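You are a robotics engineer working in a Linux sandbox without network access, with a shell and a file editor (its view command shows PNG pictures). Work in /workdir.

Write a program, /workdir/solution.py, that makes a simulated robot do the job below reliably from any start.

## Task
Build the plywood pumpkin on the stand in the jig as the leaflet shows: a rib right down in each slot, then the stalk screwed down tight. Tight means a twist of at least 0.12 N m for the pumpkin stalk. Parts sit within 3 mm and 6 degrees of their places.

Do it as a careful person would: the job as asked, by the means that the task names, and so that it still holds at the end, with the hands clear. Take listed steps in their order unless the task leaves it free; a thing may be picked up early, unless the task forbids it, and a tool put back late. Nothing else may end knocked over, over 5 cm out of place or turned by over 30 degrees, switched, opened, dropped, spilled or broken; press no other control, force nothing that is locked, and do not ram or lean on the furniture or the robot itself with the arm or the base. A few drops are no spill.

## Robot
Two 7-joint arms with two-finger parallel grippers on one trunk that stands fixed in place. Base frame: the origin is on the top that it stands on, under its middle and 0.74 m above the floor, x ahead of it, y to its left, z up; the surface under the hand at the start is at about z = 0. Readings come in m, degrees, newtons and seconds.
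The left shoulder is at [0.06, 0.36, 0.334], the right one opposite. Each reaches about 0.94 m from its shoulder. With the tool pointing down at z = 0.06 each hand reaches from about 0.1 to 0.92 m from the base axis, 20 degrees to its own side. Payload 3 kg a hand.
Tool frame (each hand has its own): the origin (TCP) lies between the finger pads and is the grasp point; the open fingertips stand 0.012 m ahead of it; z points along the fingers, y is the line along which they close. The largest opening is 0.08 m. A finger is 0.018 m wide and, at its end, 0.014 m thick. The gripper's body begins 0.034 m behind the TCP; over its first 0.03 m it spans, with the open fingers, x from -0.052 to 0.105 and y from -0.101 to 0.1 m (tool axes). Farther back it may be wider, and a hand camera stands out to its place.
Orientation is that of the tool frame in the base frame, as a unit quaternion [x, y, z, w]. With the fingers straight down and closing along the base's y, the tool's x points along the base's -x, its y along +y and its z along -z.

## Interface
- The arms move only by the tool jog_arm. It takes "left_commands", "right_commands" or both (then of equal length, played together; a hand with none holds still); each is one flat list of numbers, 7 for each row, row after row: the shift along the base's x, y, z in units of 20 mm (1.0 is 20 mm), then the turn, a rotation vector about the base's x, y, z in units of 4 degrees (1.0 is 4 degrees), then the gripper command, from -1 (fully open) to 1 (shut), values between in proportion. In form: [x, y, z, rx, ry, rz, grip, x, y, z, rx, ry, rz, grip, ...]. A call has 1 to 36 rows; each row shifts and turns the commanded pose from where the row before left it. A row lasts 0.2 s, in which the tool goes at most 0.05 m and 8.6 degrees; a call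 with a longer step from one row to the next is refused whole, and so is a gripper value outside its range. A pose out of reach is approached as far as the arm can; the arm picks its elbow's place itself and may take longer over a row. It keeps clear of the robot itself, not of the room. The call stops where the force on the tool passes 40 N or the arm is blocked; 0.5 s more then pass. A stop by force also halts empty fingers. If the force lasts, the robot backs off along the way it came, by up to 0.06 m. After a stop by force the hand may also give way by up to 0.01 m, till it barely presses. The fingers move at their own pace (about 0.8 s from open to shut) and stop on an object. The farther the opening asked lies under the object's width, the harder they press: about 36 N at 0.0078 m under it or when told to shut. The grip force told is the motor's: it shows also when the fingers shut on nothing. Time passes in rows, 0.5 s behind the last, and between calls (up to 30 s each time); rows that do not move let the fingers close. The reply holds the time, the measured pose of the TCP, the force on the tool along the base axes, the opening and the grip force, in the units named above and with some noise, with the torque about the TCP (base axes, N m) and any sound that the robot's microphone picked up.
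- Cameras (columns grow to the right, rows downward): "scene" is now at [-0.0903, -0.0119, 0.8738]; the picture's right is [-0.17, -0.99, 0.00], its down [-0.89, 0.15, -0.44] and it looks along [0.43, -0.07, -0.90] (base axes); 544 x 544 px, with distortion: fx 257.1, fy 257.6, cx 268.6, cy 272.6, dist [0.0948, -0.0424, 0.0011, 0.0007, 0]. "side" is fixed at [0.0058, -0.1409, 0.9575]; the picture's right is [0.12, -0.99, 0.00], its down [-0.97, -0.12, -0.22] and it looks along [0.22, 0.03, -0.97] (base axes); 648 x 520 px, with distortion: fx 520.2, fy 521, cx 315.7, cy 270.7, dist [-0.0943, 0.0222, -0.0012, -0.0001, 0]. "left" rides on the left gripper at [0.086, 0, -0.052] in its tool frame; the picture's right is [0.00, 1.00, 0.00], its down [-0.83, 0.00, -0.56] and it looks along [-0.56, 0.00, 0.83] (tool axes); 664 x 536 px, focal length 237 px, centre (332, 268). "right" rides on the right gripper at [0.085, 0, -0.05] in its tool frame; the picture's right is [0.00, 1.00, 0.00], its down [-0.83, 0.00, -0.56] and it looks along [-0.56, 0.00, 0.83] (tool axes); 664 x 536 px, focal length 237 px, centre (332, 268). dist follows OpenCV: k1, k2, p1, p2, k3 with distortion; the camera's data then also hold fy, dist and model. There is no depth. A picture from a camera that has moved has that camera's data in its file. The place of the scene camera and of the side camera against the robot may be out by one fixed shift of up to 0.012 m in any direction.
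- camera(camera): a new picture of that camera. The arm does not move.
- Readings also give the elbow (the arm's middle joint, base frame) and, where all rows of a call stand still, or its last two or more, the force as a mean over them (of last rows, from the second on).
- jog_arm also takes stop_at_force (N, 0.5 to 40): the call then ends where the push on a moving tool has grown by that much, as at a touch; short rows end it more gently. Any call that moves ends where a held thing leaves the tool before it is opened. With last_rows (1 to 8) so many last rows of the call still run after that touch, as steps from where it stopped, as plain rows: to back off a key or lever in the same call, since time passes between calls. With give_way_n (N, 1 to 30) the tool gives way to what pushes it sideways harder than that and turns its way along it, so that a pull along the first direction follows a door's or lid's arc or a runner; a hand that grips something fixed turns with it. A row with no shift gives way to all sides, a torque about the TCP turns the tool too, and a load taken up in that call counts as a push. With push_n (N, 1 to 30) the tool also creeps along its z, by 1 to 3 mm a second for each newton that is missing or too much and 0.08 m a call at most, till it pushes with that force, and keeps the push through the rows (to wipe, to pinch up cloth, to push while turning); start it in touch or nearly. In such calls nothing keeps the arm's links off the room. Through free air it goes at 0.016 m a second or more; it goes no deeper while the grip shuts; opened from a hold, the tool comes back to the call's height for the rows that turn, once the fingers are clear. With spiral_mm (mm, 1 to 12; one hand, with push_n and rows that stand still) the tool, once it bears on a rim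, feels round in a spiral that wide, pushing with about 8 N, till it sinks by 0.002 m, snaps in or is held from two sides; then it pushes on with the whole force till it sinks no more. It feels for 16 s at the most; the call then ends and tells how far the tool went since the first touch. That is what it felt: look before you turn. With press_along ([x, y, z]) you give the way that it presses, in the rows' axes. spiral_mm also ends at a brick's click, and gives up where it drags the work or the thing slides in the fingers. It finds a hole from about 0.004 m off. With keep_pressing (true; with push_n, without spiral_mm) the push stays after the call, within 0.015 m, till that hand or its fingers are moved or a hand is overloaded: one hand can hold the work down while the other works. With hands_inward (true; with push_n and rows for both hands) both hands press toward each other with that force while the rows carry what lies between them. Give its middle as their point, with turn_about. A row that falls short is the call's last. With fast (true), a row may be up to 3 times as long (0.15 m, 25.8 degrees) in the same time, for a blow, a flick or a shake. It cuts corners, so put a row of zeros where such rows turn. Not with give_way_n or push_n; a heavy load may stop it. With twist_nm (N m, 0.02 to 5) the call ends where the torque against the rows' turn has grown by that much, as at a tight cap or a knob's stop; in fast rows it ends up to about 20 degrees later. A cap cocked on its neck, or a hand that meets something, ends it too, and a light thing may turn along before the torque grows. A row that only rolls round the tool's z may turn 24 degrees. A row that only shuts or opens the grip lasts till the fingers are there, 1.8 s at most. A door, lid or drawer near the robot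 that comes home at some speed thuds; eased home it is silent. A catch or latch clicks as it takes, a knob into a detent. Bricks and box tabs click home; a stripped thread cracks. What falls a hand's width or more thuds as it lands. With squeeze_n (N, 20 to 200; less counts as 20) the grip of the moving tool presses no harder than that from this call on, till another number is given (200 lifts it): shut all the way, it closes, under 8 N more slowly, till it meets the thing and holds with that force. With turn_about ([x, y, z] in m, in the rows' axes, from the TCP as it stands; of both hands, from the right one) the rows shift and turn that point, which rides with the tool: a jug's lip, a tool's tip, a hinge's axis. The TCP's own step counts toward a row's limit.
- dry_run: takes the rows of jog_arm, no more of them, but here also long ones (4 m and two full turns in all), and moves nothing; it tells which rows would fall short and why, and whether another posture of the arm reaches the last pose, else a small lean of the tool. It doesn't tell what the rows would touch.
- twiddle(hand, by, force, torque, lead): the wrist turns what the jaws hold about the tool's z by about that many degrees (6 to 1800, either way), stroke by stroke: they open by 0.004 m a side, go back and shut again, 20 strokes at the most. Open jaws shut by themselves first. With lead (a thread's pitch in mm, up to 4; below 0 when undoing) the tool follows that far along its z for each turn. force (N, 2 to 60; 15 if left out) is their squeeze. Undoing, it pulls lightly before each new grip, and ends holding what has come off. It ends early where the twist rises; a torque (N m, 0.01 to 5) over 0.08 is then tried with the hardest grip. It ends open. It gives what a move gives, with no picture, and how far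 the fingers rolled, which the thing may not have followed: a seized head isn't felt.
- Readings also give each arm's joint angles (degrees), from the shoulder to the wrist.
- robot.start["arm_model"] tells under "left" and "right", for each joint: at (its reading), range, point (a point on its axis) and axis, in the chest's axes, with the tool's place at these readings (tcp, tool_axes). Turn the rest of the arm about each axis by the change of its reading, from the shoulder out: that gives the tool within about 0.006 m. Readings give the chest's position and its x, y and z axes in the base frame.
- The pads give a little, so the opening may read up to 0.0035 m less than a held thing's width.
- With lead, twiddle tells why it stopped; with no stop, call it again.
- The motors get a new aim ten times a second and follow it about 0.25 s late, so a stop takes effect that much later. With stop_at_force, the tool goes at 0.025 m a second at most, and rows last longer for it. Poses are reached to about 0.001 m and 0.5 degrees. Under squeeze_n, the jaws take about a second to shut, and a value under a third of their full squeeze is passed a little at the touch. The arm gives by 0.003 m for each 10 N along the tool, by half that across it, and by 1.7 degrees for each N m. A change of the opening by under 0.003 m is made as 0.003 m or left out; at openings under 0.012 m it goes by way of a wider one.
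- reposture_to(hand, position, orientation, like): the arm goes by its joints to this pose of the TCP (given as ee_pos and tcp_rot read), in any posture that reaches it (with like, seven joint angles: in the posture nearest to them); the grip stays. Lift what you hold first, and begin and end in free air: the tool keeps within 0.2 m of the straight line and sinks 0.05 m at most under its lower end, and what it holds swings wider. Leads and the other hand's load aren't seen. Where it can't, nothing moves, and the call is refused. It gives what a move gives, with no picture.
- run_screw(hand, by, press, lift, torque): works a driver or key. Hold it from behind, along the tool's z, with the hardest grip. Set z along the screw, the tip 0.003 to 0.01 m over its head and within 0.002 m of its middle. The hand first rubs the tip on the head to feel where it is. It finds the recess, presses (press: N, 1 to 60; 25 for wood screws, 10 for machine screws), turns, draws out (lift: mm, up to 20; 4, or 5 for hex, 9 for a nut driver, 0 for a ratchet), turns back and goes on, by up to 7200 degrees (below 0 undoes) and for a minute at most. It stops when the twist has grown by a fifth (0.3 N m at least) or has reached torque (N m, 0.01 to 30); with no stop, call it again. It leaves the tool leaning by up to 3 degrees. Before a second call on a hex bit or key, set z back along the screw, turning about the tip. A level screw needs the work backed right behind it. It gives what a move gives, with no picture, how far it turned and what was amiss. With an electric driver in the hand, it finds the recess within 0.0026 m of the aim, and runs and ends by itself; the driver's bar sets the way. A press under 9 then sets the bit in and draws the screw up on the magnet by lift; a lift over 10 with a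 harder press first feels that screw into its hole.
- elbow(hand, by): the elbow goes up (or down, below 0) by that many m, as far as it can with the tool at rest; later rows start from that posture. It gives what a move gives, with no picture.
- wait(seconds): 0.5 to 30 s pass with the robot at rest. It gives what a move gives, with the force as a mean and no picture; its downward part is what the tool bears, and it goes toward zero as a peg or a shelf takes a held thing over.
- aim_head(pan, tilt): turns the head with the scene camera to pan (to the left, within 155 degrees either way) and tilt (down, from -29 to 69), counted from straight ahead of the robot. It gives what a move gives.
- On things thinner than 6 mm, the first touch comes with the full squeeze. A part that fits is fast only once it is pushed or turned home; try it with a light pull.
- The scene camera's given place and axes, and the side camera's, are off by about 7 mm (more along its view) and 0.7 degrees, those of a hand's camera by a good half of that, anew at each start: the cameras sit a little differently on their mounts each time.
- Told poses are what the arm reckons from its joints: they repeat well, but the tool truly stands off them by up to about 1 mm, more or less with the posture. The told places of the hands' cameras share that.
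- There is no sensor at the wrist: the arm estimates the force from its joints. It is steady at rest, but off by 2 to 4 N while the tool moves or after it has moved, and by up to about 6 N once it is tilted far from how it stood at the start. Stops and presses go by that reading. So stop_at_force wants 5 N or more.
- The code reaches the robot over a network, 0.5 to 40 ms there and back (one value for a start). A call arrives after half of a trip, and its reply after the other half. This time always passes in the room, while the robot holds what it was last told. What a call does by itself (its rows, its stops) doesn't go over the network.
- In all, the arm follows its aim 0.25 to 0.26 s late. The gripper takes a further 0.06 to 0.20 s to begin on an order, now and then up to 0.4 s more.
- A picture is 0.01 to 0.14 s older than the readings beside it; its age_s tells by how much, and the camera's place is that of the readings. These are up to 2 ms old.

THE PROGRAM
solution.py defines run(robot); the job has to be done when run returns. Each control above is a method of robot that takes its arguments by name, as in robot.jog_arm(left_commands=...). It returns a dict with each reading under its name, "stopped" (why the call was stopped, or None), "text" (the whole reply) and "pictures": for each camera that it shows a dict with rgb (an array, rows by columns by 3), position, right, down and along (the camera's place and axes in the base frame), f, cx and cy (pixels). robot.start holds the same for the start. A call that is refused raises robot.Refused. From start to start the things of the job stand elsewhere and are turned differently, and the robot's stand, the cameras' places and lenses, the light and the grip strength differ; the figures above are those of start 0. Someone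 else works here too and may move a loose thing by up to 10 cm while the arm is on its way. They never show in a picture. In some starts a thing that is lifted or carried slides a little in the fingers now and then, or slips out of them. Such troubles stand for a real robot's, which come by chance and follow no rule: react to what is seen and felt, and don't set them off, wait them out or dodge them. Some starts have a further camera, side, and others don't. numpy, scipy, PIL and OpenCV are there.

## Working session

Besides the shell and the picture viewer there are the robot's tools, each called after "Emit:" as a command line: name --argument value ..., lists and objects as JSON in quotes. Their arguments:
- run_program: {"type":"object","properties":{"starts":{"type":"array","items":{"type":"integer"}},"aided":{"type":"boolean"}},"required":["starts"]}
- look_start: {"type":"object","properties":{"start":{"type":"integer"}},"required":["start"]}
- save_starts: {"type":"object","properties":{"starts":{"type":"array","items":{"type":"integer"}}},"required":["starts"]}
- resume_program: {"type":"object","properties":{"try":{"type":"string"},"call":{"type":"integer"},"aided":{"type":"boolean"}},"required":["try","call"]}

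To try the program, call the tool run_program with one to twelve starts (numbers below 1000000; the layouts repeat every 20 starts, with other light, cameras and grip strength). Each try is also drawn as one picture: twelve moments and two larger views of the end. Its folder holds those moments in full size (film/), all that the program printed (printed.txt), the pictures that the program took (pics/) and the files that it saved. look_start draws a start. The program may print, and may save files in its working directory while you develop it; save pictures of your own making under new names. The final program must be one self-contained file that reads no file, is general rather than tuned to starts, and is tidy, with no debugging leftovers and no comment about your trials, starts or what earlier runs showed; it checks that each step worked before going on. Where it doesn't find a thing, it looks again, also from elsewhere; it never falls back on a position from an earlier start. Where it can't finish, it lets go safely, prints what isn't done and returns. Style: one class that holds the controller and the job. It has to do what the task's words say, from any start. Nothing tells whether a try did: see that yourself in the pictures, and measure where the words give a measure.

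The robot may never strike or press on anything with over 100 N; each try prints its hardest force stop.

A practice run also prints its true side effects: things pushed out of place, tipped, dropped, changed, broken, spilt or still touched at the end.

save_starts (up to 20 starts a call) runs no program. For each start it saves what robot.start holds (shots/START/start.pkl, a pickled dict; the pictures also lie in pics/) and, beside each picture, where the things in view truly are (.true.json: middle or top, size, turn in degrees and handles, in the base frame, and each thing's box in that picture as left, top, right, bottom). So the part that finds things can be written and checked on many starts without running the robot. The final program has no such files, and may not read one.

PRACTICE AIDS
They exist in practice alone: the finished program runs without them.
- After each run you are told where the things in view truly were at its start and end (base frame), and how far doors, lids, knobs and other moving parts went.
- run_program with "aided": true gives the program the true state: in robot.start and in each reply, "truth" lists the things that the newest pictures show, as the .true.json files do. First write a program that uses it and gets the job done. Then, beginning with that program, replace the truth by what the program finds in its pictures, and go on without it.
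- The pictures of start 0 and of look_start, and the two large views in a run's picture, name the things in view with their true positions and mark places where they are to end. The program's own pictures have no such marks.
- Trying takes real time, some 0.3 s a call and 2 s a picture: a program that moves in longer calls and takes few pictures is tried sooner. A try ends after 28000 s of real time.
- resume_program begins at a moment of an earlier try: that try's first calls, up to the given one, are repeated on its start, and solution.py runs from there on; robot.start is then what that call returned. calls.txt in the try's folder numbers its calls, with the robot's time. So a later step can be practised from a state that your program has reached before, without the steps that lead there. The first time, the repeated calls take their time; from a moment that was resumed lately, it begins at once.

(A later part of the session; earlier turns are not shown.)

```bash
cd /workdir && sed -n 1,420p ctl.py
```

```text
# ---------------------------------------------------------------- the job

LOOKOUTS = [((0.30, -0.05, 0.36), -45), ((0.28, -0.15, 0.33), 10), ((0.36, 0.10, 0.36), -85),
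            ((0.40, -0.20, 0.36), -170), ((0.38, 0.22, 0.36), 0), ((0.50, 0.00, 0.40), -90)]
CLEAR_HEIGHT = 0.185
APPROACH = 0.055
HOVER = 0.045
TOUCHING = -0.0015
TIGHT_NM = 0.2


class PumpkinBuilder:
    """Works with one arm at a time, led by that arm's hand camera; the other arm waits out of the way."""

    def __init__(self, robot):
        self.robot, self.state = robot, robot.start
        self.arms = [make_arm(robot.start, name) for name in ('left', 'right')]
        self.columns = [arm.shoulder for arm in self.arms] + [np.array(robot.start['chest position'])]
        self.heights = np.full(ROOM.shape[:2], UNSEEN, np.float32)
        self.stand, self.stalk, self.leaflet, self.fixtures = None, None, None, []
        self.racked, self.loose, self.seated = [], [], {}
        self.last_place = None
        self.tight = False

    # ---- moving

    def call(self, name, **arguments):
        self.state = getattr(self.robot, name)(**arguments)
        return self.state['stopped']

    def reading(self, name):
        return self.state[f'{self.arm.name}_{name}']

    def tool(self, arm=None):
        name = (arm or self.arm).name
        return pose_of(self.state[name + '_ee_pos'], Rotation.from_quat(self.state[name + '_tcp_rot']).as_matrix())

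    def holding(self):
        return self.arm.held is not None and self.reading('gripper_width') > 0.004

    def other_arm(self):
        return self.arms[self.arm is self.arms[0]]

    def path(self, goals, step, step_degrees):
        poses = [self.tool()]
        for goal in goals:
            poses += way(poses[-1], goal, step, step_degrees)
        return poses

    def rows(self, goals, step, step_degrees):
        poses = self.path(goals, step, step_degrees)
        return [[*((b - a)[:3, 3] / 0.02), *(Rotation.from_matrix(b[:3, :3] @ a[:3, :3].T).as_rotvec() / DEG / 4)]
                for a, b in zip(poses, poses[1:])]

    def commands(self, rows):
        grip = 1 - self.arm.opening / 0.04
        return {self.arm.name + '_commands': [float(value) for row in rows for value in (*row, grip)]}

    def play(self, rows, **options):
        for first in range(0, len(rows), 36):
            if self.call('jog_arm', **self.commands(rows[first:first + 36]), **options):
                break
        return self.state['stopped']

    def is_at(self, goal):
        miss = offset(goal, self.tool())
        return np.linalg.norm(miss[:3]) < 0.004 and np.linalg.norm(miss[3:]) < 2.5 * DEG

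    def move(self, *goals, step=0.03, step_degrees=7, **options):
        """Goes through the goals in straight lines. Tells whether the hand arrived."""
        self.play(self.rows(goals, step, step_degrees), **options)
        return self.is_at(goals[-1])

    def feel(self, *goals, force, step=0.005):
        """Goes slowly, and stops at a touch."""
        return self.move(*goals, step=step, step_degrees=3, stop_at_force=force)

    def stay(self, **options):
        return self.play([[0] * 6], **options)

    def jaws(self, opening):
        self.arm.opening = opening
        if opening:
            self.arm.held = None
        self.stay()

    def dry_run(self, goals, step=0.1, step_degrees=40):
        try:
            return self.robot.dry_run(**self.commands(self.rows(goals, step, step_degrees)))['text']
        except self.robot.Refused:
            return ''

    def in_reach(self, goals):
        return 'every row is in reach' in self.dry_run(goals)

    def load_points(self, arm=None):
        """Points on what the hand holds, in the tool's axes."""
        arm = arm or self.arm
        return apply(arm.held, arm.rim) if arm.held is not None else np.zeros((0, 3))

    def bulk(self, arm=None):
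        """Points on the hand and on its load, in the tool's axes."""
        return np.vstack([hand_points(0.08), self.load_points(arm)])

    def lifted(self, pose, height=CLEAR_HEIGHT):
        """The pose, raised if need be till the hand and its load are wholly above that height."""
        lowest = apply(pose, self.bulk())[:, 2].min()
        return raised(pose, max(0.0, height - lowest))

    def rise(self, height=CLEAR_HEIGHT):
        """Goes straight up, but also forward if the elbow would else swing back and out to the side."""
        goal = self.lifted(self.tool(), height)
        if self.is_at(goal):
            return True
        goals = np.array([shifted(goal, [ahead, 0, 0]) for ahead in np.arange(0, 0.2, 0.03)])
        gaps = elbow_gap(self.arm, solve_arm(self.arm, goals, self.reading('joint angles')[2:3])[0])
        return self.move(way(self.tool(), goal, 0.06, 90)[0], goals[gaps.clip(None, 0).argmax()])

    def swing_is_free(self, start, end):
        """Whether the arm, turning its joints evenly from one posture to the other, keeps clear of everything."""
        postures, space, other = np.linspace(start, end, 20), self.space(), self.other_arm()
        hands = apply_each(arm_frames(self.arm, postures)[2], self.bulk()[::2])
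        beside = cKDTree(apply(self.tool(other), self.bulk(other))).query(hands, distance_upper_bound=0.03)[0]
        gaps = np.array([elbow_gap(self.arm, postures),
                         self.arm.elbow_room - (self.arm.side * hands[..., 1]).max(1),
                         (hands[..., 2] - np.minimum(height_at(space.heights, hands), TALLEST)).min(1) - 0.015,
                         clearance(hands, space.things) - 0.015,
                         beside.min(1) - 0.02])
        return (gaps.min(1) > gaps[:, [0, -1]].min(1).clip(None, 0) - 0.002).all()

    def swing(self, posture, pose):
        """Goes by the joints to the pose, in that posture; by way of the rest if the straight way is not free."""
        now, rest = np.array(self.reading('joint angles')), arm_frames(self.arm, REST[None])[2][0]
        if self.swing_is_free(now, posture):
            legs = [(posture, pose)]
        elif self.swing_is_free(now, REST) and self.swing_is_free(REST, posture):
            legs = [(REST, rest), (posture, pose)]
            note('VIA')  # DEV
        else:
            note('NOSWING', now.round(), posture.round())  # DEV
            return False
        for like, goal in legs:
            try:
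                stopped = self.call('reposture_to', hand=self.arm.name, like=like.tolist(), position=goal[:3, 3].tolist(),
                                    orientation=Rotation.from_matrix(goal[:3, :3]).as_quat().tolist())
            except self.robot.Refused:
                return False
            if stopped:
                self.arm.blocked = True
                return False
        return self.is_at(pose)

    def travel(self, *goals):
        """Goes over everything to the first goal, in a posture from which the arm can go on through the others."""
        if not any(words in self.dry_run(goals[-1:], 4, 360) for words in ('every row is in reach', 'another posture')):
            return False
        above, loaded, self.arm.blocked = self.lifted(goals[0]), self.holding(), False
        postures, strain = solve_arm(self.arm, np.array([above, *goals]))
        strain = strain.max(0)
        for index in np.argsort(strain)[:min(3, np.isfinite(strain).sum())]:
            if self.arm.blocked or not self.rise() or self.holding() != loaded:
                break
            if self.swing(postures[0, index], above) and self.in_reach(goals):
                return self.is_at(goals[0]) or self.move(goals[0])
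        return False

    def rest(self):
        """Takes the hand high up to the arm's own side."""
        pose = arm_frames(self.arm, REST[None])[2][0]
        if not (self.is_at(pose) or (self.rise() and self.swing(REST, pose))):
            self.rise(0.35)
            self.move(pose_of(pose[:3, 3] * [1.1, 0.85, 0.7], self.tool()[:3, :3]))
            self.swing(REST, pose)

    def use(self, arm):
        """Sends the working arm to its rest if the other one is wanted."""
        if arm is not self.arm:
            self.rest()
            self.arm = arm

    # ---- planning

    def things(self, but=None):
        parts = [self.stand, self.stalk, self.leaflet, *self.racked, *self.loose, *self.seated.values(), *self.fixtures]
        return [thing for thing in parts if thing is not None and thing is not but]

    def space(self, but=None):
        """What is in the way: the things of known shape, and a map of heights for all else."""
        return Record(things=self.things(but), heights=fenced(self.heights, self.things(), self.columns))

    @staticmethod
    def gap(points, space):
        """The least room round the points; below TOUCHING they would meet something."""
        above = (points[:, 2] - height_at(space.heights, points)).min()
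        return above if above < TOUCHING else clearance(points, space.things, 0.005)

    def costs(self, arm, poses, points, space, approach=0.0):
        """How hard each pose is for an arm whose hand takes up the points, and the way to it; inf if impossible."""
        poses = np.array(poses)
        hands = apply_each(poses, points[::2])
        from_robot = np.min([np.linalg.norm(hands[..., :2] - column[:2], axis=2).min(1) for column in self.columns], 0)
        costs = (0.105 - from_robot).clip(0) / 0.002 + (lean_of(poses) - 35).clip(0) / 5
        costs[(from_robot < 0.06) | ((hands[..., 2] - height_at(space.heights, hands)).min(1) < TOUCHING)] = np.inf
        possible = np.flatnonzero(np.isfinite(costs))
        if not len(possible):
            return costs
        postures, strain = solve_arm(arm, poses[possible])
        if elbow_gap(arm, REST) < 0.1:
            strain[elbow_gap(arm, solve_arm(arm, np.array([self.lifted(pose) for pose in poses[possible]]))[0]) < 0] = np.inf
        costs[possible] += strain.min(1)
        for index, links in zip(possible, link_points(arm, postures[np.arange(len(possible)), strain.argmin(1)])):
            gap = self.gap(np.vstack([links, apply(poses[index], points)]), space) if costs[index] < np.inf else -1
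            if gap > TOUCHING and approach:
                entry = backed(poses[index], approach)
                steps = np.array([backed(poses[index], approach / 2), entry, raised(entry, 0.04), raised(entry, 0.09)])
                gap = min(gap, self.gap(np.vstack(apply_each(steps, points)), space))
            costs[index] += np.inf if gap < TOUCHING else max(0, 0.003 - gap) / 0.002
        return costs

    def hold_costs(self, arm, pose, holds, space):
        """How hard it is for the arm to take, or let go of, a part at that pose by each of the holds."""
        costs, tools = np.full(len(holds), np.inf), pose @ np.array([hold.pose for hold in holds])
        for opening in (NARROW, WIDE):
            chosen = np.flatnonzero((lean_of(tools) < 62) & [hold.opening == opening for hold in holds])
            if len(chosen):
                costs[chosen] = self.costs(arm, tools[chosen], hand_points(opening), space, APPROACH)
        return costs

    def slot_pose(self, slot):
        return self.stand.pose @ spin(slot)

    def empty_slots(self):
        """In an order that leaves low, free ways to the later ones; slots with a rib lying across them are left out."""
        first = min(SLOT_HEADINGS, key=lambda slot: abs(wrap(heading(self.slot_pose(slot)[:, 0]) - 30)))
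        return [int(slot) for slot in (first + np.array([0, 60, 120, -60, -120, -180])) % 360 if slot not in self.seated]

    def slot_costs(self, arm, holds, but=None):
        """For each empty slot, how hard it is to put a rib in by each of the holds."""
        space, strays = self.space(but), [rib for rib in [*self.loose, self.stalk] if rib and rib is not but]
        return {slot: self.hold_costs(arm, self.slot_pose(slot), holds, space) for slot in self.empty_slots()
                if min(clearance(apply(raised(self.slot_pose(slot), up), RIB_RIM), strays) for up in (0, 0.02)) > 0.002}

    # ---- looking

    def look(self):
        """A view of the hand's camera. The hand's pose in it comes from the picture's own, finer data."""
        arm = self.arm
        picture = self.robot.camera(camera=arm.name)['pictures'][arm.name]
        if arm.white is None:
            arm.white, arm.eye = white_of(picture), inverse(self.tool()) @ place_of(picture)
        arm.sightings.append((self.tool(), place_of(picture)))
        told = shifted(place_of(picture), -arm.skew)
        view = make_view(picture, arm, told, told @ inverse(arm.eye), self.reading('gripper_width'))
        carve(self.heights, view)
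        return view

    def learn_eye(self, views):
        """Splits the camera's told place into its place on the hand and a fixed shift of the told place."""
        arm = self.arm
        slopes = np.vstack([np.c_[tool[:3, :3], np.eye(3)[:, :2]] for tool, _ in arm.sightings])
        gaps = np.concatenate([(told - tool)[:3, 3] for tool, told in arm.sightings])
        solution = np.linalg.lstsq(slopes, gaps, rcond=None)[0]
        axes = Rotation.from_matrix([tool[:3, :3].T @ told[:3, :3] for tool, told in arm.sightings]).mean()
        skew = np.r_[solution[3:], 0]
        for view in views:
            view.told = shifted(view.told, arm.skew - skew)
        arm.eye, arm.skew = pose_of(solution[:3], axes.as_matrix()), skew

    def look_from(self, poses):
        """A view from each of the poses that the hand gets to."""
        return [self.look() for pose in poses if self.travel(pose)]

    def look_round(self, point, height, back, count, arms=None):
        """Views of a point from several sides, by the working arm unless the other gets round it much better."""
        yaws, space = np.arange(0, 360, 15), self.space()
        poses = [hand_pose([*point[:2], height] - turn(UP, yaw) @ [back, 0, 0], yaw) for yaw in yaws]
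        rings = [(arm, self.costs(arm, poses, hand_points(0.08), space) < 5) for arm in arms or self.arms]
        arm, usable = max(rings, key=lambda ring: ring[1].sum() * (2 if ring[0] is self.arm else 1))
        self.use(arm)
        chosen = list(np.flatnonzero(usable))
        while len(chosen) > count:
            gaps = (np.roll(yaws[chosen], -1) - np.roll(yaws[chosen], 1)) % 360
            del chosen[gaps.argmin()]
        return self.look_from(poses[index] for index in chosen)

    def follow_stand(self, views, also=()):
        """Brings the stand, which has some play in its jig, and the ribs in it up to date."""
        stand = make_thing(STAND, self.stand.pose, [1.5, 1.5, 0.4], [0.08, 0.08, 0.8])
        fit(views, [stand], [*self.things(but=self.stand), *also])
        note('stand', pm(offset(self.stand.pose, stand.pose)), round(stand.match, 2), round(stand.seen))  # DEV
        if stand.match > 0.5:
            for rib in self.seated.values():
                rib.pose = stand.pose @ inverse(self.stand.pose) @ rib.pose
            self.stand = stand
        return stand.match > 0.5

    # ---- getting ready

    def survey(self):
        """Finds the stand, learns from several views of it how each hand's camera sits, and finds the parts."""
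        for self.arm in self.arms:
            self.rise(0.35)
        self.use(self.arms[0])
        for position, yaw in LOOKOUTS:
            views = self.look_from([hand_pose(position, yaw)])
            first = find_stand(views[0], position, 0.4) if views else None
            if first and self.calibrate(views, first):
                break
        else:
            raise RuntimeError('the stand was not found')
        self.take_stock(views)
        self.use(self.arms[1])
        if not any(self.calibrate([], self.stand) for _ in range(2)):
            raise RuntimeError('the second hand did not see the stand')
        note('survey', pm(self.arm.mount), pp(self.stand.pose), round(self.stand.match, 2))  # DEV

    def take_stock(self, views):
        middle = self.last_place = self.stand.pose[:3, 3]
        self.racked = find_standing_ribs(views, middle, 0.36, [self.stand])
        fit(views, self.things(), reaches=(2, 2), calibrate=True)
        self.fixtures = [Record(shape=RACK, pose=rib.pose) for rib in self.racked]
        self.fixtures.append(Record(shape=JIG, pose=self.stand.pose))
        for arm in self.arms:
            arm.elbow_room = max(arm.elbow_room, table_width(self.heights, arm.side) - 0.05)
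        self.leaflet = find_leaflet(views, middle, self.things())
        self.stalk = find_stalk(views, middle, 0.45, self.things())
        note('survey', len(views), pm(self.arm.mount), pp(self.stand.pose), [round(t.match, 2) for t in [self.stand, *self.racked]], self.stalk and pp(self.stalk.pose), self.leaflet and (pp(self.leaflet.pose), round(self.leaflet.match, 2)), [round(a.elbow_room, 2) for a in self.arms])  # DEV

    def calibrate(self, views, first):
        """Looks at the stand from all sides, far and near, and fits the stand and the camera's mount together."""
        middle = first.pose[:3, 3] * [1, 1, 0]
        level = pose_of(middle, turn(UP, heading(first.pose[:, 0])))
        self.stand = make_thing(STAND, level, [20, 20, 0.05], [0.05, 0.05, 5])
        views += self.look_round(middle, 0.36, 0.15, 2 + 3 * len(views), [self.arm])
        views += self.look_round(middle, 0.2, 0.025, 4, [self.arm])
        found = [(view, find_stand(view, middle, 0.12)) for view in views]
        found = [(view, stand) for view, stand in found if stand]
        if len(found) < 4:
            return False
        views[:] = [view for view, _ in found]
        self.learn_eye(views)
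        for view, stand in found:
            alike = stand.pose if stand.pose[:3, 0] @ level[:3, 0] > 0 else stand.pose @ spin(180)
            view.error = offset(view.told, level @ inverse(alike) @ view.told)
        fit(views, [self.stand], self.racked, reaches=(3, 2, 2), calibrate=True)
        if self.stand.match < 0.6:
            self.arm.mount = np.zeros(6)
        return self.stand.match >= 0.6

    # ---- taking and leaving parts

    def go_for(self, plans):
        """Takes the hand over the part by the cheapest plan that works, and gives that plan. None if none does."""
        for plan in sorted(plans, key=lambda plan: plan.cost)[:80]:
            if plan.cost == np.inf:
                break
            self.use(plan.arm)
            self.arm.opening = plan.hold.opening
            pick = plan.pose @ plan.hold.pose
            if self.travel(backed(pick, APPROACH), pick):
                note('plan', plan.arm.name, round(plan.cost, 1), 'hold', pp(plan.hold.pose), plan.hold.opening, 'lean', round(lean_of(pick)), self.reading('joint angles'))  # DEV
                return plan
        return None

    def grip(self, pose, hold, rim):
        """Feels its way on to a part and shuts the fingers. Tells whether the part is in them."""
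        pick = pose @ hold.pose
        self.jaws(hold.opening)
        self.feel(backed(pick, 0.03), backed(pick, 0.005), force=9)
        if self.is_at(backed(pick, 0.005)):
            self.feel(backed(pick, -hold.touch), force=6, step=0.002)
            if self.state['stopped']:
                self.move(raised(self.tool(), 0.001))
        if self.is_at(pick):
            self.jaws(0)
            if hold.widths[0] < self.reading('gripper_width') < hold.widths[1]:
                self.arm.held, self.arm.rim = inverse(self.tool()) @ pose, rim
                self.last_place = apply(pose, rim.mean(0))
                return True
            self.jaws(hold.opening)
        note('NOGRIP', pm(offset(pick, self.tool())))  # DEV
        self.feel(backed(pick, APPROACH), force=12)
        return False

    def let_go(self, opening):
        self.jaws(opening)
        self.move(backed(self.tool(), APPROACH), step=0.02)

    def free_spots(self):
        """Bare places on the table where a hand can work at ease, the best first."""
        spots, space = table_grid([0.28, 0], 0.3, 0, 0.03).reshape(-1, 3), self.space()
        spots = spots[np.linalg.norm(spots, axis=1) > 0.16]
        ease = np.min([solve_arm(arm, np.array([hand_pose(spot + 0.02 * UP, -90 * arm.side) for spot in spots]))[1].min(1)
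                       for arm in self.arms], 0)
        room = sum(np.array([self.gap(spot + ring(radius, 2, 24), space) > 0 for spot in spots]).astype(int)
                   for radius in (0, 20, 35, 50, 65, 80, 100))
        return spots[np.argsort(ease - 2 * room + np.abs(spots[:, 0] - 0.25) / 0.08)][:8]

    def put_down(self, axis):
        """Sets the held part on a bare place, with the axis (in the part's axes) as near to upright as can be."""
        points, load, puts = hand_points(WIDE), self.load_points(), []
        for spot, yaw, most in product(self.free_spots(), range(0, 360, 30), (50, 40, 30, 20)):
            plumb = hand_pose(0, yaw)[:3, :3]
            swing = Rotation.align_vectors([UP], [plumb @ self.arm.held[:3, :3] @ axis])[0].as_rotvec()
            angle = np.linalg.norm(swing) / DEG + 1e-9
            rotation = Rotation.from_rotvec(swing * min(1, most / angle)).as_matrix() @ plumb
            turned_load = load @ rotation.T
            put = pose_of(spot - [*turned_load.mean(0)[:2], turned_load[:, 2].min()], rotation)
            puts.append((max(0, angle - most) / 3 + len(puts) / 200, put))
        costs = self.costs(self.arm, [put for _, put in puts], points, self.space(), APPROACH) + [c for c, _ in puts]
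        for index in np.argsort(costs)[:min(12, np.isfinite(costs).sum())]:
            put = puts[index][1]
            if self.travel(raised(put, 0.015), put):
                note('put down', pp(put @ self.arm.held), 'lean', round(lean_of(put)), round(costs[index], 1))  # DEV
                self.feel(raised(put, -apply(put, points)[:, 2].min()), force=5, step=0.002)
                self.last_place = apply(self.tool(), load.mean(0))
                self.let_go(WIDE)
```

```bash
cd /workdir && sed -n 420,882p ctl.py
```

```text
                self.let_go(WIDE)
                return
            if not self.holding():
                return
        raise RuntimeError('there is no room to set a part down')

    # ---- finding ribs

    def check_rib(self, slot, views):
        """Whether the views show a rib right down in the slot."""
        self.seated.pop(slot, None)
        rib = make_thing(SLOTTED_RIB, self.slot_pose(slot), [0.5, 0.7, 4], [0.6, 0.4, 0.6], TENON)
        fit(views, [rib], self.things())
        error = apply(inverse(self.slot_pose(slot)) @ rib.pose, RIB_MIDDLE) - RIB_MIDDLE
        note('check', slot, np.round(error * 1000, 1), round(rib.match, 2), round(rib.seen))  # DEV
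        if rib.match > 0.6 and np.linalg.norm(error) < 0.0025:
            self.seated[slot] = rib
        return slot in self.seated

    def search_rib(self):
        """Looks for a rib that is unaccounted for: round where one was last, then round the stand and both sides."""
        middle = self.stand.pose[:3, 3]
        for place in (self.last_place, middle, middle + [-0.1, 0.3, 0], middle + [0, -0.28, 0]):
            views = self.look_round(place, 0.33, 0.13, 4)
            if any([self.check_rib(slot, views) for slot in self.empty_slots()]):
                return
            printed = footprints([self.leaflet] if self.leaflet else [])
            heights = np.maximum(self.space().heights, self.heights * printed)
            for spot in orange_spots(views, place, 0.4, self.things(), heights) if len(views) > 1 else ():
                rough = find_loose_rib(views, spot, self.things())
                note('spot', np.round(spot, 3), rough and (pp(rough.pose), round(rough.match, 2)))  # DEV
                spot = apply(rough.pose, RIB_CENTRE) if rough else spot
                near = self.look_round(spot, 0.21, 0.06, 3)
                near += views[:max(0, 3 - len(near))]
                rib = (rough and fit_rib(near, [rough.pose], self.things(), 3, 3)) or find_loose_rib(near, spot, self.things())
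                if rib:
                    note('FOUND', pp(rib.pose), np.round(apply(rib.pose, RIB_CENTRE), 3), round(rib.match, 2), round(rib.orange, 2))  # DEV
                    self.loose.append(rib)
                    return

    # ---- taking ribs

    def rack_plans(self):
        """Ways to take a racked rib to the next slot: short, with little turning, and easy on the arm."""
        space, plans = self.space(), []
        for arm in self.arms:
            into = self.slot_costs(arm, TOP_HOLDS)
            for rib in self.racked:
                picking = self.hold_costs(arm, rib.pose, TOP_HOLDS, space)
                for (rank, slot), (index, hold) in product(enumerate(into), enumerate(TOP_HOLDS)):
                    carry = (self.slot_pose(slot) - rib.pose) @ hold.pose
                    crowding = sum(1 - clearance(apply(self.slot_pose(slot), RIB_RIM), [stray], 0.15) / 0.15
                                   for stray in self.loose)
                    cost = (picking[index] + into[slot][index] + hold.cost + np.linalg.norm(carry[:3, 3]) / 0.01
                            + np.linalg.norm(carry[:3, :3]) * 2 + 12 * rank + 150 * crowding + (arm is not self.arm))
                    plans.append(Record(cost=cost, arm=arm, part=rib, pose=rib.pose, hold=hold, slot=slot))
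        return plans

    def loose_plans(self, rib):
        """Ways to pick up a stray rib: best to go straight into a slot, else to pass to the other hand, else any."""
        space, plans = self.space(), []
        for arm in self.arms:
            into = np.min([[np.inf] * len(TOP_HOLDS), *self.slot_costs(arm, TOP_HOLDS, rib).values()], 0)
            onward = np.r_[into, np.full(len(OTHER_HOLDS), np.inf)]
            for hold, cost, after in zip(TOP_HOLDS + OTHER_HOLDS,
                                         self.hold_costs(arm, rib.pose, TOP_HOLDS + OTHER_HOLDS, space), onward):
                if cost < np.inf:
                    after = min(after, 10 if any(takers(hold.pose, hold.opening)) else 25)
                    plans.append(Record(cost=cost + hold.cost + after + (arm is not self.arm), arm=arm, part=rib,
                                        pose=rib.pose, hold=hold, slot=None))
        note('loose plans', len(plans), np.round(sorted(p.cost for p in plans)[:4], 1))  # DEV
        return plans

    def take_racked_rib(self, rib, hold):
        """Grips a rib that stands in a rack and draws it out. A rib that is not as expected is looked for anew."""
        self.racked = [other for other in self.racked if other is not rib]
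        self.last_place = apply(rib.pose, RIB_CENTRE)
        seen = make_thing(SLOTTED_RIB, rib.pose, [1.5, 1.5, 0.3], [0.5, 0.3, 0.5], TENON)
        fit([self.look()], [seen], self.things())
        note('pre', pm(offset(rib.pose, seen.pose)), round(seen.match, 2))  # DEV
        if seen.match > 0.55 and self.grip(seen.pose, hold, RIB_RIM):
            view, gripped = self.look(), make_thing(SLOTTED_RIB, seen.pose, [1, 1, 0.5], [0.7, 0.3, 0.7], TENON)
            fit([view], [gripped], self.things())
            note('grip', pm(offset(seen.pose, gripped.pose)), round(gripped.match, 2), round(ends_met(gripped), 2))  # DEV
            self.arm.held = inverse(view.tool) @ (gripped if gripped.match > 0.55 else seen).pose
            self.move(raised(self.tool(), HOVER), step=0.012)

    def take_loose_rib(self, rib, hold):
        """Grips a stray rib, if it is still as it was seen, and lifts it clear."""
        self.loose = [other for other in self.loose if other is not rib]
        self.last_place = apply(rib.pose, RIB_CENTRE)
        seen = fit_rib([self.look()], [rib.pose], self.things(), 1.5, 1)
        note('pre', seen and (pm(offset(rib.pose, seen.pose)), round(seen.match, 2)))  # DEV
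        if seen and self.grip(seen.pose, hold, RIB_RIM):
            if not self.feel(raised(self.tool(), 0.045), force=12) and self.holding():
                note('HOOKED')  # DEV
                self.let_go(hold.opening)

    def fetch_rib(self):
        """Tries to get a rib into a hand: a stray one if it can be gripped, else a racked one. Gives the slot meant."""
        if len(self.seated) + len(self.racked) + len(self.loose) < len(SLOT_HEADINGS):
            self.search_rib()
        plan = self.go_for([plan for rib in self.loose for plan in self.loose_plans(rib)])
        if plan:
            self.take_loose_rib(plan.part, plan.hold)
            return None
        plan = self.go_for(self.rack_plans())
        if plan:
            self.take_racked_rib(plan.part, plan.hold)
            return plan.slot
        if self.empty_slots():
            raise RuntimeError('a rib cannot be gripped where it lies' if self.loose + self.racked else 'a rib was not found')
        return None

    # ---- ribs in the hand

    def rib_stayed(self, view):
        """Whether the rib sits between the finger pads as it did; small shifts are taken into account."""
        expected, pivot = view.tool @ self.arm.held, inverse(self.arm.held)[:3, 3]
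        firm = make_thing(RIB, expected, [0.15, 0.5, 0.15], [0.5, 0.06, 0.5], pivot)
        loose = make_thing(RIB, expected, [1.5, 0.5, 1.5], [0.5, 1, 0.5], pivot)
        fit([view], [firm], self.things(), reaches=(3, 2, 2))
        fit([view], [loose], self.things(), reaches=(5, 3, 2, 2))
        note('held', [(np.round((apply(inverse(expected) @ r.pose, np.array([TENON, TONGUE])) - [TENON, TONGUE]) * 1000, 1).tolist(), round(r.match, 2), round(ends_met(r), 2)) for r in (firm, loose)])  # DEV
        for rib in (firm, loose):
            if rib.match > 0.7 and ends_met(rib) > 0.55:
                self.arm.held = inverse(view.tool) @ rib.pose
                return True
        return False

    def see_held_rib(self):
        """Looks anew at how the rib sits in the fingers. Tells whether it is there, in a known way."""
        if not self.holding():
            return False
        view, held = self.look(), self.arm.held
        if abs(held[1, 1]) > 0.7:
            self.arm.held = flat_in_fingers(held)
            return self.rib_stayed(view) or self.show_rib()
        guesses = climb(rib_score([view], self.things()), [view.tool @ held] * 20, inverse(held)[:3, 3], 1.5, 5, count=400)
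        rib = fit_rib([view], [view.tool @ held, guesses[0]], self.things(), 2, 4)
        note('edge held', rib and (pm(offset(view.tool @ held, rib.pose)), round(rib.match, 2)))  # DEV
        if rib:
            self.arm.held = inverse(view.tool) @ rib.pose
        return rib is not None

    def show_rib(self):
        """Holds a rib that has slid up to the other hand's camera. Tells whether that found how it sits."""
        holder, before = self.arm, self.arm.held
        holder.rim = apply(inverse(before), SLID_RIM)
        for plan in self.meeting_plans([(0, Record(pose=inverse(before) @ pose)) for pose in VIEWPOINTS])[:4]:
            if not (self.holding() and self.travel(plan.pose @ inverse(before))):
                continue
            own, self.arm = self.look(), self.other_arm()
            views = self.look_from([plan.pose @ plan.hold.pose])
            self.use(holder)
            others = [*self.things(), own.hand]
            rib = views and self.holding() and find_held_rib(views[0], own.tool, own.tool @ before, others)
            note('SHOWN', rib and (np.round((inverse(rib.pose) @ own.tool)[:3, 3] * 1000, 1), pm(offset(own.tool @ before, rib.pose)), round(rib.match, 2)))  # DEV
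            if rib:
                rib = make_thing(RIB, own.tool @ flat_in_fingers(inverse(own.tool) @ rib.pose), [1.5, 1, 1.5], [1, 0.5, 1])
                fit([own], [rib], self.things(), reaches=(8, 5, 3, 2))
                note('own view', pm(offset(rib.expected, rib.pose)), round(rib.match, 2), round(ends_met(rib), 2))  # DEV
                holder.held, holder.rim = inverse(own.tool) @ (rib.pose if rib.match > 0.7 else rib.expected), RIB_RIM
                return True
        return False

    def slot_for_held_rib(self, wanted):
        """The wanted slot, or else the easiest, that the rib can go into as it is held now. None if there is none."""
        hold = Record(pose=inverse(self.arm.held), opening=NARROW)
        if abs(hold.pose[1, 1]) < 0.9 or lean_of(hold.pose) > 35 or hold.pose[2, 3] < 0.09:
            return None
        costs = {slot: cost[0] - 10 * (slot == wanted) for slot, cost in self.slot_costs(self.arm, [hold]).items()}
        return min((slot for slot in costs if costs[slot] < np.inf), key=costs.get, default=None)

    def meeting_plans(self, holds):
        """Poses of the held rib at which the other hand can get to one of the holds, given with their costs."""
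        giver, taker, space, own, plans = self.arm, self.other_arm(), self.space(), inverse(self.arm.held), []
        for onward, hold in sorted(holds, key=lambda pair: pair[0])[:4]:
            level = meeting(*(own, hold.pose)[::int(giver.side)])
            ribs = np.array([pose_of([x, y, z], turn(UP, yaw) @ turn([0, 1, 0], tilt) @ level) @ pose_of(-RIB_CENTRE)
                             for x, y, z, yaw, tilt in product((0.24, 0.32, 0.4), (-0.06, 0.04, 0.14), (0.17, 0.26),
                                                               (-35, 0, 35), (0, 30))])
            costs = (self.costs(giver, ribs @ own, np.vstack([hand_points(WIDE), self.load_points()]), space, 0.12)
                     + self.costs(taker, ribs @ hold.pose, hand_points(NARROW), space, 0.12))
            plans += [Record(cost=cost + onward + 30 * apply(rib, RIB_CENTRE)[2], pose=rib, hold=hold)
                      for cost, rib in zip(costs, ribs) if cost + onward < np.inf]
        return sorted(plans, key=lambda plan: plan.cost)

    def grip_opening(self):
        return NARROW if self.reading('gripper_width') < 0.011 else WIDE

    def hand_over(self):
        """Passes the held rib to the other hand, which takes it by its top. Tells whether a way was found."""
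        giver, taker, opening = self.arm, self.other_arm(), self.grip_opening()
        holds = list(takers(inverse(giver.held), opening))
        into = np.min([[np.inf] * len(holds), *self.slot_costs(taker, holds).values()], 0) if holds else []
        for plan in self.meeting_plans([(cost + hold.cost, hold) for cost, hold in zip(into, holds)])[:6]:
            offer = plan.pose @ inverse(giver.held)
            if not (self.travel(offer) and self.in_reach([backed(offer, 0.12)])) and self.holding():
                continue
            if not (self.see_held_rib() and self.is_at(offer)):
                return True
            if not any(hold is plan.hold for hold in takers(inverse(giver.held), opening)):
                continue
            rib = self.tool() @ giver.held
            note('meet', giver.name, pp(rib), round(plan.cost, 1), 'taker', pp(plan.hold.pose))  # DEV
            self.arm, taker.opening, take = taker, NARROW, rib @ plan.hold.pose
            taken = (self.travel(backed(take, 0.13), take) and self.move(backed(take, APPROACH), step=0.015)
                     and self.grip(rib, plan.hold, RIB_RIM))
            if taken:
                self.arm = giver
                self.jaws(opening)
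            self.move(backed(self.tool(), 0.12 if taken else 0.07), step=0.015)
            self.use(self.other_arm())
            if taken or not self.holding():
                return True
        return False

    def carry_rib(self, goal):
        """Takes the held rib to over the goal: low if there is a free way, else over everything."""
        hover = raised(goal, HOVER) @ inverse(self.arm.held)
        down, space, load = goal @ inverse(self.arm.held), self.space(), self.load_points()
        for goals in ([hover], [shifted(hover, 0.09 * goal[:3, 0]), hover],
                      [self.lifted(self.tool(), 0.14), self.lifted(hover, 0.14), hover]):
            poses = np.array(self.path(goals, 0.008, 4))
            if (self.gap(np.vstack(apply_each(poses[2:-2] if len(poses) > 4 else poses, load)), space) > 0.004
                    and self.gap(np.vstack(apply_each(poses[::4], hand_points(NARROW))), space) > TOUCHING
                    and self.in_reach(goals + [down])):
                note('carry', len(goals))  # DEV
                if self.move(*goals, step=0.025, step_degrees=6) or not self.holding():
                    return self.holding()
                break
        note('carry by travel')  # DEV
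        return self.travel(hover, down) and self.holding()

    def rib_gap(self, goal):
        return apply(inverse(goal) @ self.tool() @ self.arm.held, TENON)[2] - TENON[2]

    def insert_rib(self, slot):
        """Lines the held rib up over the slot, pushes it down and lets go. Backs off if it has shifted or jams."""
        if not self.carry_rib(self.slot_pose(slot)):
            return
        for width in (3, 4):
            view = self.look()
            if not self.rib_stayed(view):
                break
            self.follow_stand([view], [Record(shape=RIB, pose=view.tool @ self.arm.held)])
            goal = self.slot_pose(slot)
            self.last_place = apply(goal, RIB_CENTRE)
            self.feel(*(raised(goal, height) @ inverse(self.arm.held) for height in (0.017, -0.004)), force=6, step=0.002)
            note('gap', round(self.rib_gap(goal) * 1000, 1), np.round((apply(inverse(goal) @ self.tool() @ self.arm.held, np.array([TENON, TONGUE])) - [TENON, TONGUE])[:, :2] * 1000, 1).tolist())  # DEV
            if self.rib_gap(goal) > 0.002 and self.holding():
                self.stay(push_n=10, spiral_mm=width, press_along=[0, 0, -1])
                note('SPIRAL gap', round(self.rib_gap(goal) * 1000, 1))  # DEV
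            if self.rib_gap(goal) < 0.003 or not self.holding():
                self.let_go(NARROW)
                view = self.look()
                self.follow_stand([view], [Record(shape=RIB, pose=goal)])
                self.check_rib(slot, [view])
                slot in self.seated or note('NOT SEATED', slot)  # DEV
                return
            self.move(raised(self.tool(), 0.025 - self.rib_gap(goal)), step=0.008)
        note('BACKOFF')  # DEV
        self.feel(raised(self.tool(), 0.03), force=12)
        self.rise(0.14)

    def deliver_rib(self, wanted):
        """Gets the held rib into a slot, by way of the other hand if need be; failing that, lays it down."""
        for _ in range(5):
            if not self.see_held_rib():
                break
            slot = self.slot_for_held_rib(wanted)
            if slot is not None:
                self.insert_rib(slot)
            elif not self.hand_over():
                break
        if self.holding():
            note('LAYDOWN')  # DEV
            face = np.array([0, 1, 0])
            self.put_down(face if self.arm.held[2, 1] < 0 else -face)
        elif self.arm.held is not None:
            self.last_place = (self.tool() @ self.arm.held @ pose_of(RIB_CENTRE))[:3, 3]
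            note('LOST', np.round(self.last_place, 3))  # DEV
            self.let_go(NARROW)

    def ribs_are_down(self):
        """Checks all the slots once more from several sides."""
        views = self.look_round(self.stand.pose[:3, 3], 0.22, 0.06, 3)
        self.follow_stand(views)
        return all([self.check_rib(int(slot), views) for slot in SLOT_HEADINGS])

    def set_ribs(self):
        for _ in range(24):
            if not self.empty_slots() and self.ribs_are_down():
                return
            self.deliver_rib(self.fetch_rib())
        raise RuntimeError('the ribs would not go into their slots')

    # ---- the stalk

    def search_stalk(self):
        """Looks for the stalk round where it was last, then round the stand and to both sides."""
        middle, self.stalk = self.stand.pose[:3, 3], None
        for place in (self.last_place, middle * [0.5, 1, 1], middle, middle + [-0.1, 0.3, 0], middle + [0, -0.28, 0]):
            views = self.look_round(place, 0.28, 0.08, 3)
            self.stalk = find_stalk(views, place, 0.35, self.things()) if views else None
            if self.stalk:
                note('stalk at', pp(self.stalk.pose), round(self.stalk.match, 2))  # DEV
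                return
        raise RuntimeError('the stalk was not found')

    def stalk_plans(self):
        """Ways to grip the stalk: along its axis if there is room for the hand, else as nearly so as can be."""
        pose, space = self.stalk.pose, self.space()
        pose = pose @ spin(heading(pose[2]))
        return [Record(cost=cost + hold.cost + (arm is not self.arms[0]) * 3, arm=arm, pose=pose, hold=hold)
                for arm in self.arms
                for hold, cost in zip(STALK_HOLDS, self.hold_costs(arm, pose, STALK_HOLDS, space))]

    def take_stalk(self, plan):
        """Grips the stalk, if it is still as it was seen, and lifts it."""
        before, self.stalk, self.last_place = self.stalk.pose, None, plan.pose[:3, 3]
        standing = before[2, 2] > 0.99
        seen = fit_stalk([self.look()], before, self.things(), [3, 3, 0.5] if standing else 2, 0.3 if standing else 2)
        note('stalk near', seen and (pp(seen.pose), round(seen.match, 2)))  # DEV
        if seen and self.grip(shifted(plan.pose, (seen.pose - before)[:3, 3]), plan.hold, STALK_RIM):
            self.feel(raised(backed(self.tool(), 0.015), 0.02), force=12)

    def see_held_stalk(self):
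        """Looks at the stalk in the fingers and notes how it sits there. Gives the view, or None if it is gone."""
        if not self.holding():
            return None
        view = self.look()
        expected = view.tool @ self.arm.held
        stalk = fit_stalk([view], expected, [], 1.5, 1.5, reaches=(4, 3, 2))
        if stalk is None or stalk.match < 0.65:
            guess = climb(stalk_score([view]), [expected], inverse(self.arm.held)[:3, 3], 4, [6, 6, 0])[0]
            stalk = max([stalk, fit_stalk([view], guess, [], 4, 6)], key=lambda s: s.match if s else 0)
            note('STALK SLID')  # DEV
        if stalk:
            self.arm.held = inverse(view.tool) @ stalk.pose
            note('held stalk', pp(self.arm.held), round(stalk.match, 2))  # DEV
        return view

    def stalk_in_line(self):
        """Whether the stalk lies along the fingers, so that a roll of the wrist turns it about its own axis."""
        return self.holding() and lean_of(self.arm.held) < 6 and np.linalg.norm(self.arm.held[:2, 3]) < 0.004

    def stalk_hand(self, height, yaw):
        """The hand's pose that holds the stalk upright over the stud, with its foot at that height."""
        plumb = hand_pose(0, yaw)[:3, :3]
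        rotation = Rotation.align_vectors([UP], [plumb @ self.arm.held[:3, 2]])[0].as_matrix() @ plumb
        return pose_of(apply(self.stand.pose, height * UP) - rotation @ self.arm.held[:3, 3], rotation)

    def stalk_foot(self):
        """The held stalk's foot in the stand's axes."""
        return (inverse(self.stand.pose) @ self.tool() @ self.arm.held)[:3, 3]

    def centre_stalk(self, yaw):
        """Lowers the stalk to just over the stud, correcting by eye. Tells whether it is centred there."""
        for height in (0.137, 0.131, 0.131, 0.131, None):
            view = self.see_held_stalk()
            if not self.stalk_in_line():
                return False
            self.follow_stand([view], [Record(shape=STALK, pose=view.tool @ self.arm.held)])
            foot = self.stalk_foot()
            note('foot', np.round(foot * 1000, 1))  # DEV
            if height is None or (foot[2] < 0.133 and np.linalg.norm(foot[:2]) < 0.4 * MM):
                return np.linalg.norm(foot[:2]) < 1 * MM
            self.move(self.stalk_hand(height, yaw), step=0.008, step_degrees=3)
        return False

    def start_stalk(self):
        """Sets the held stalk on the stud and starts its thread. Tells whether it took."""
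        yaw = heading(self.stand.pose[:3, 3] - self.arm.shoulder) - 45 * self.arm.side + 50
        for _ in range(4):
            turning = [self.stalk_hand(0.125, yaw - angle) for angle in (0, 60, 120)]
            if not (self.travel(self.stalk_hand(0.15, yaw), *turning) and self.centre_stalk(yaw)):
                if self.stalk_in_line():
                    continue
                return False
            self.feel(self.stalk_hand(0.119, yaw), force=5, step=0.0015)
            note('ON', np.round(self.stalk_foot() * 1000, 1))  # DEV
            for _ in range(2):
                foot = self.tool()[:3, :3] @ self.arm.held[:3, 3]
                self.play([[0, 0, 0, 0, 0, -3]] * 5, push_n=5, turn_about=foot.tolist())
                note('turned', np.round(self.stalk_foot() * 1000, 1))  # DEV
            if not self.see_held_stalk():
                return False
            note('turned, seen', np.round(self.stalk_foot() * 1000, 1))  # DEV
            if self.stalk_foot()[2] < 0.125 or not self.feel(raised(self.tool(), 0.008), force=6, step=0.002):
                return True
        return False

    def stalk_on_stud(self):
        """How far the stalk's foot stands over the hub, seen from above. None if it is not on the stud."""
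        view = self.look()
        stalk = max((fit_stalk([view], raised(self.stand.pose, (HUB_TOP + up) * MM), self.things(), [1, 1, 3], 0.5)
                     for up in (0, 6)), key=lambda s: s.match if s else 0)
        note('end stalk', stalk and (pp(inverse(self.stand.pose) @ stalk.pose), stalk.match))  # DEV
        return stalk and (inverse(self.stand.pose) @ stalk.pose)[2, 3] - HUB_TOP * MM

    def screw_stalk(self):
        """Turns the stalk down till the twist is reached, and looks that it sits on the hub."""
        for _ in range(6):
            stopped = self.call('twiddle', hand=self.arm.name, by=1800, force=15, torque=TIGHT_NM, lead=1.0)
            note('twiddle', stopped, np.round(self.stalk_foot() * 1000, 1), self.reading('torque'))  # DEV
            if stopped:
                break
        self.last_place = self.stand.pose[:3, 3]
        self.let_go(WIDE)
        standing = self.stalk_on_stud()
        self.tight = standing is not None and standing < 1.5 * MM and 'twist' in (stopped or '')

    def set_stalk(self):
        if self.stalk:
            self.last_place = self.stalk.pose[:3, 3]
        self.use(self.arms[0])
        for _ in range(10):
            self.search_stalk()
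            plan = self.go_for(self.stalk_plans())
            if plan is None:
                raise RuntimeError('the stalk cannot be gripped where it lies')
            self.take_stalk(plan)
            if self.see_held_stalk() and self.stalk_in_line() and self.start_stalk():
                self.screw_stalk()
                if self.tight:
                    return
            elif self.holding():
                self.put_down(UP)
            if self.arm.held is not None:
                self.last_place = self.tool()[:3, 3]
                note('LOST stalk', np.round(self.last_place, 3))  # DEV
                self.let_go(WIDE)
        raise RuntimeError('the stalk would not go on')

    # ---- all of it

    def leave(self):
        """Sets down whatever a hand still holds, and takes the hands away."""
        for self.arm in (self.arm, self.other_arm()):
            if self.holding():
                self.feel(raised(self.tool(), -self.tool()[2, 3]), force=5)
                self.let_go(WIDE)
            self.rest()

    def run(self):
        try:
            self.survey()
            self.set_ribs()
            self.set_stalk()
        except (RuntimeError, self.robot.Refused) as trouble:
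            print('Stopped:', trouble)
        self.leave()
        if len(self.seated) == len(SLOT_HEADINGS) and self.tight:
            print('Done: six ribs are down in their slots and the stalk is tight.')
        else:
            print(f'Not done: {len(SLOT_HEADINGS) - len(self.seated)} slots are without a rib;',
                  'the stalk is', 'tight.' if self.tight else 'not screwed down tight.')


def run(robot):
    PumpkinBuilder(robot).run()
```

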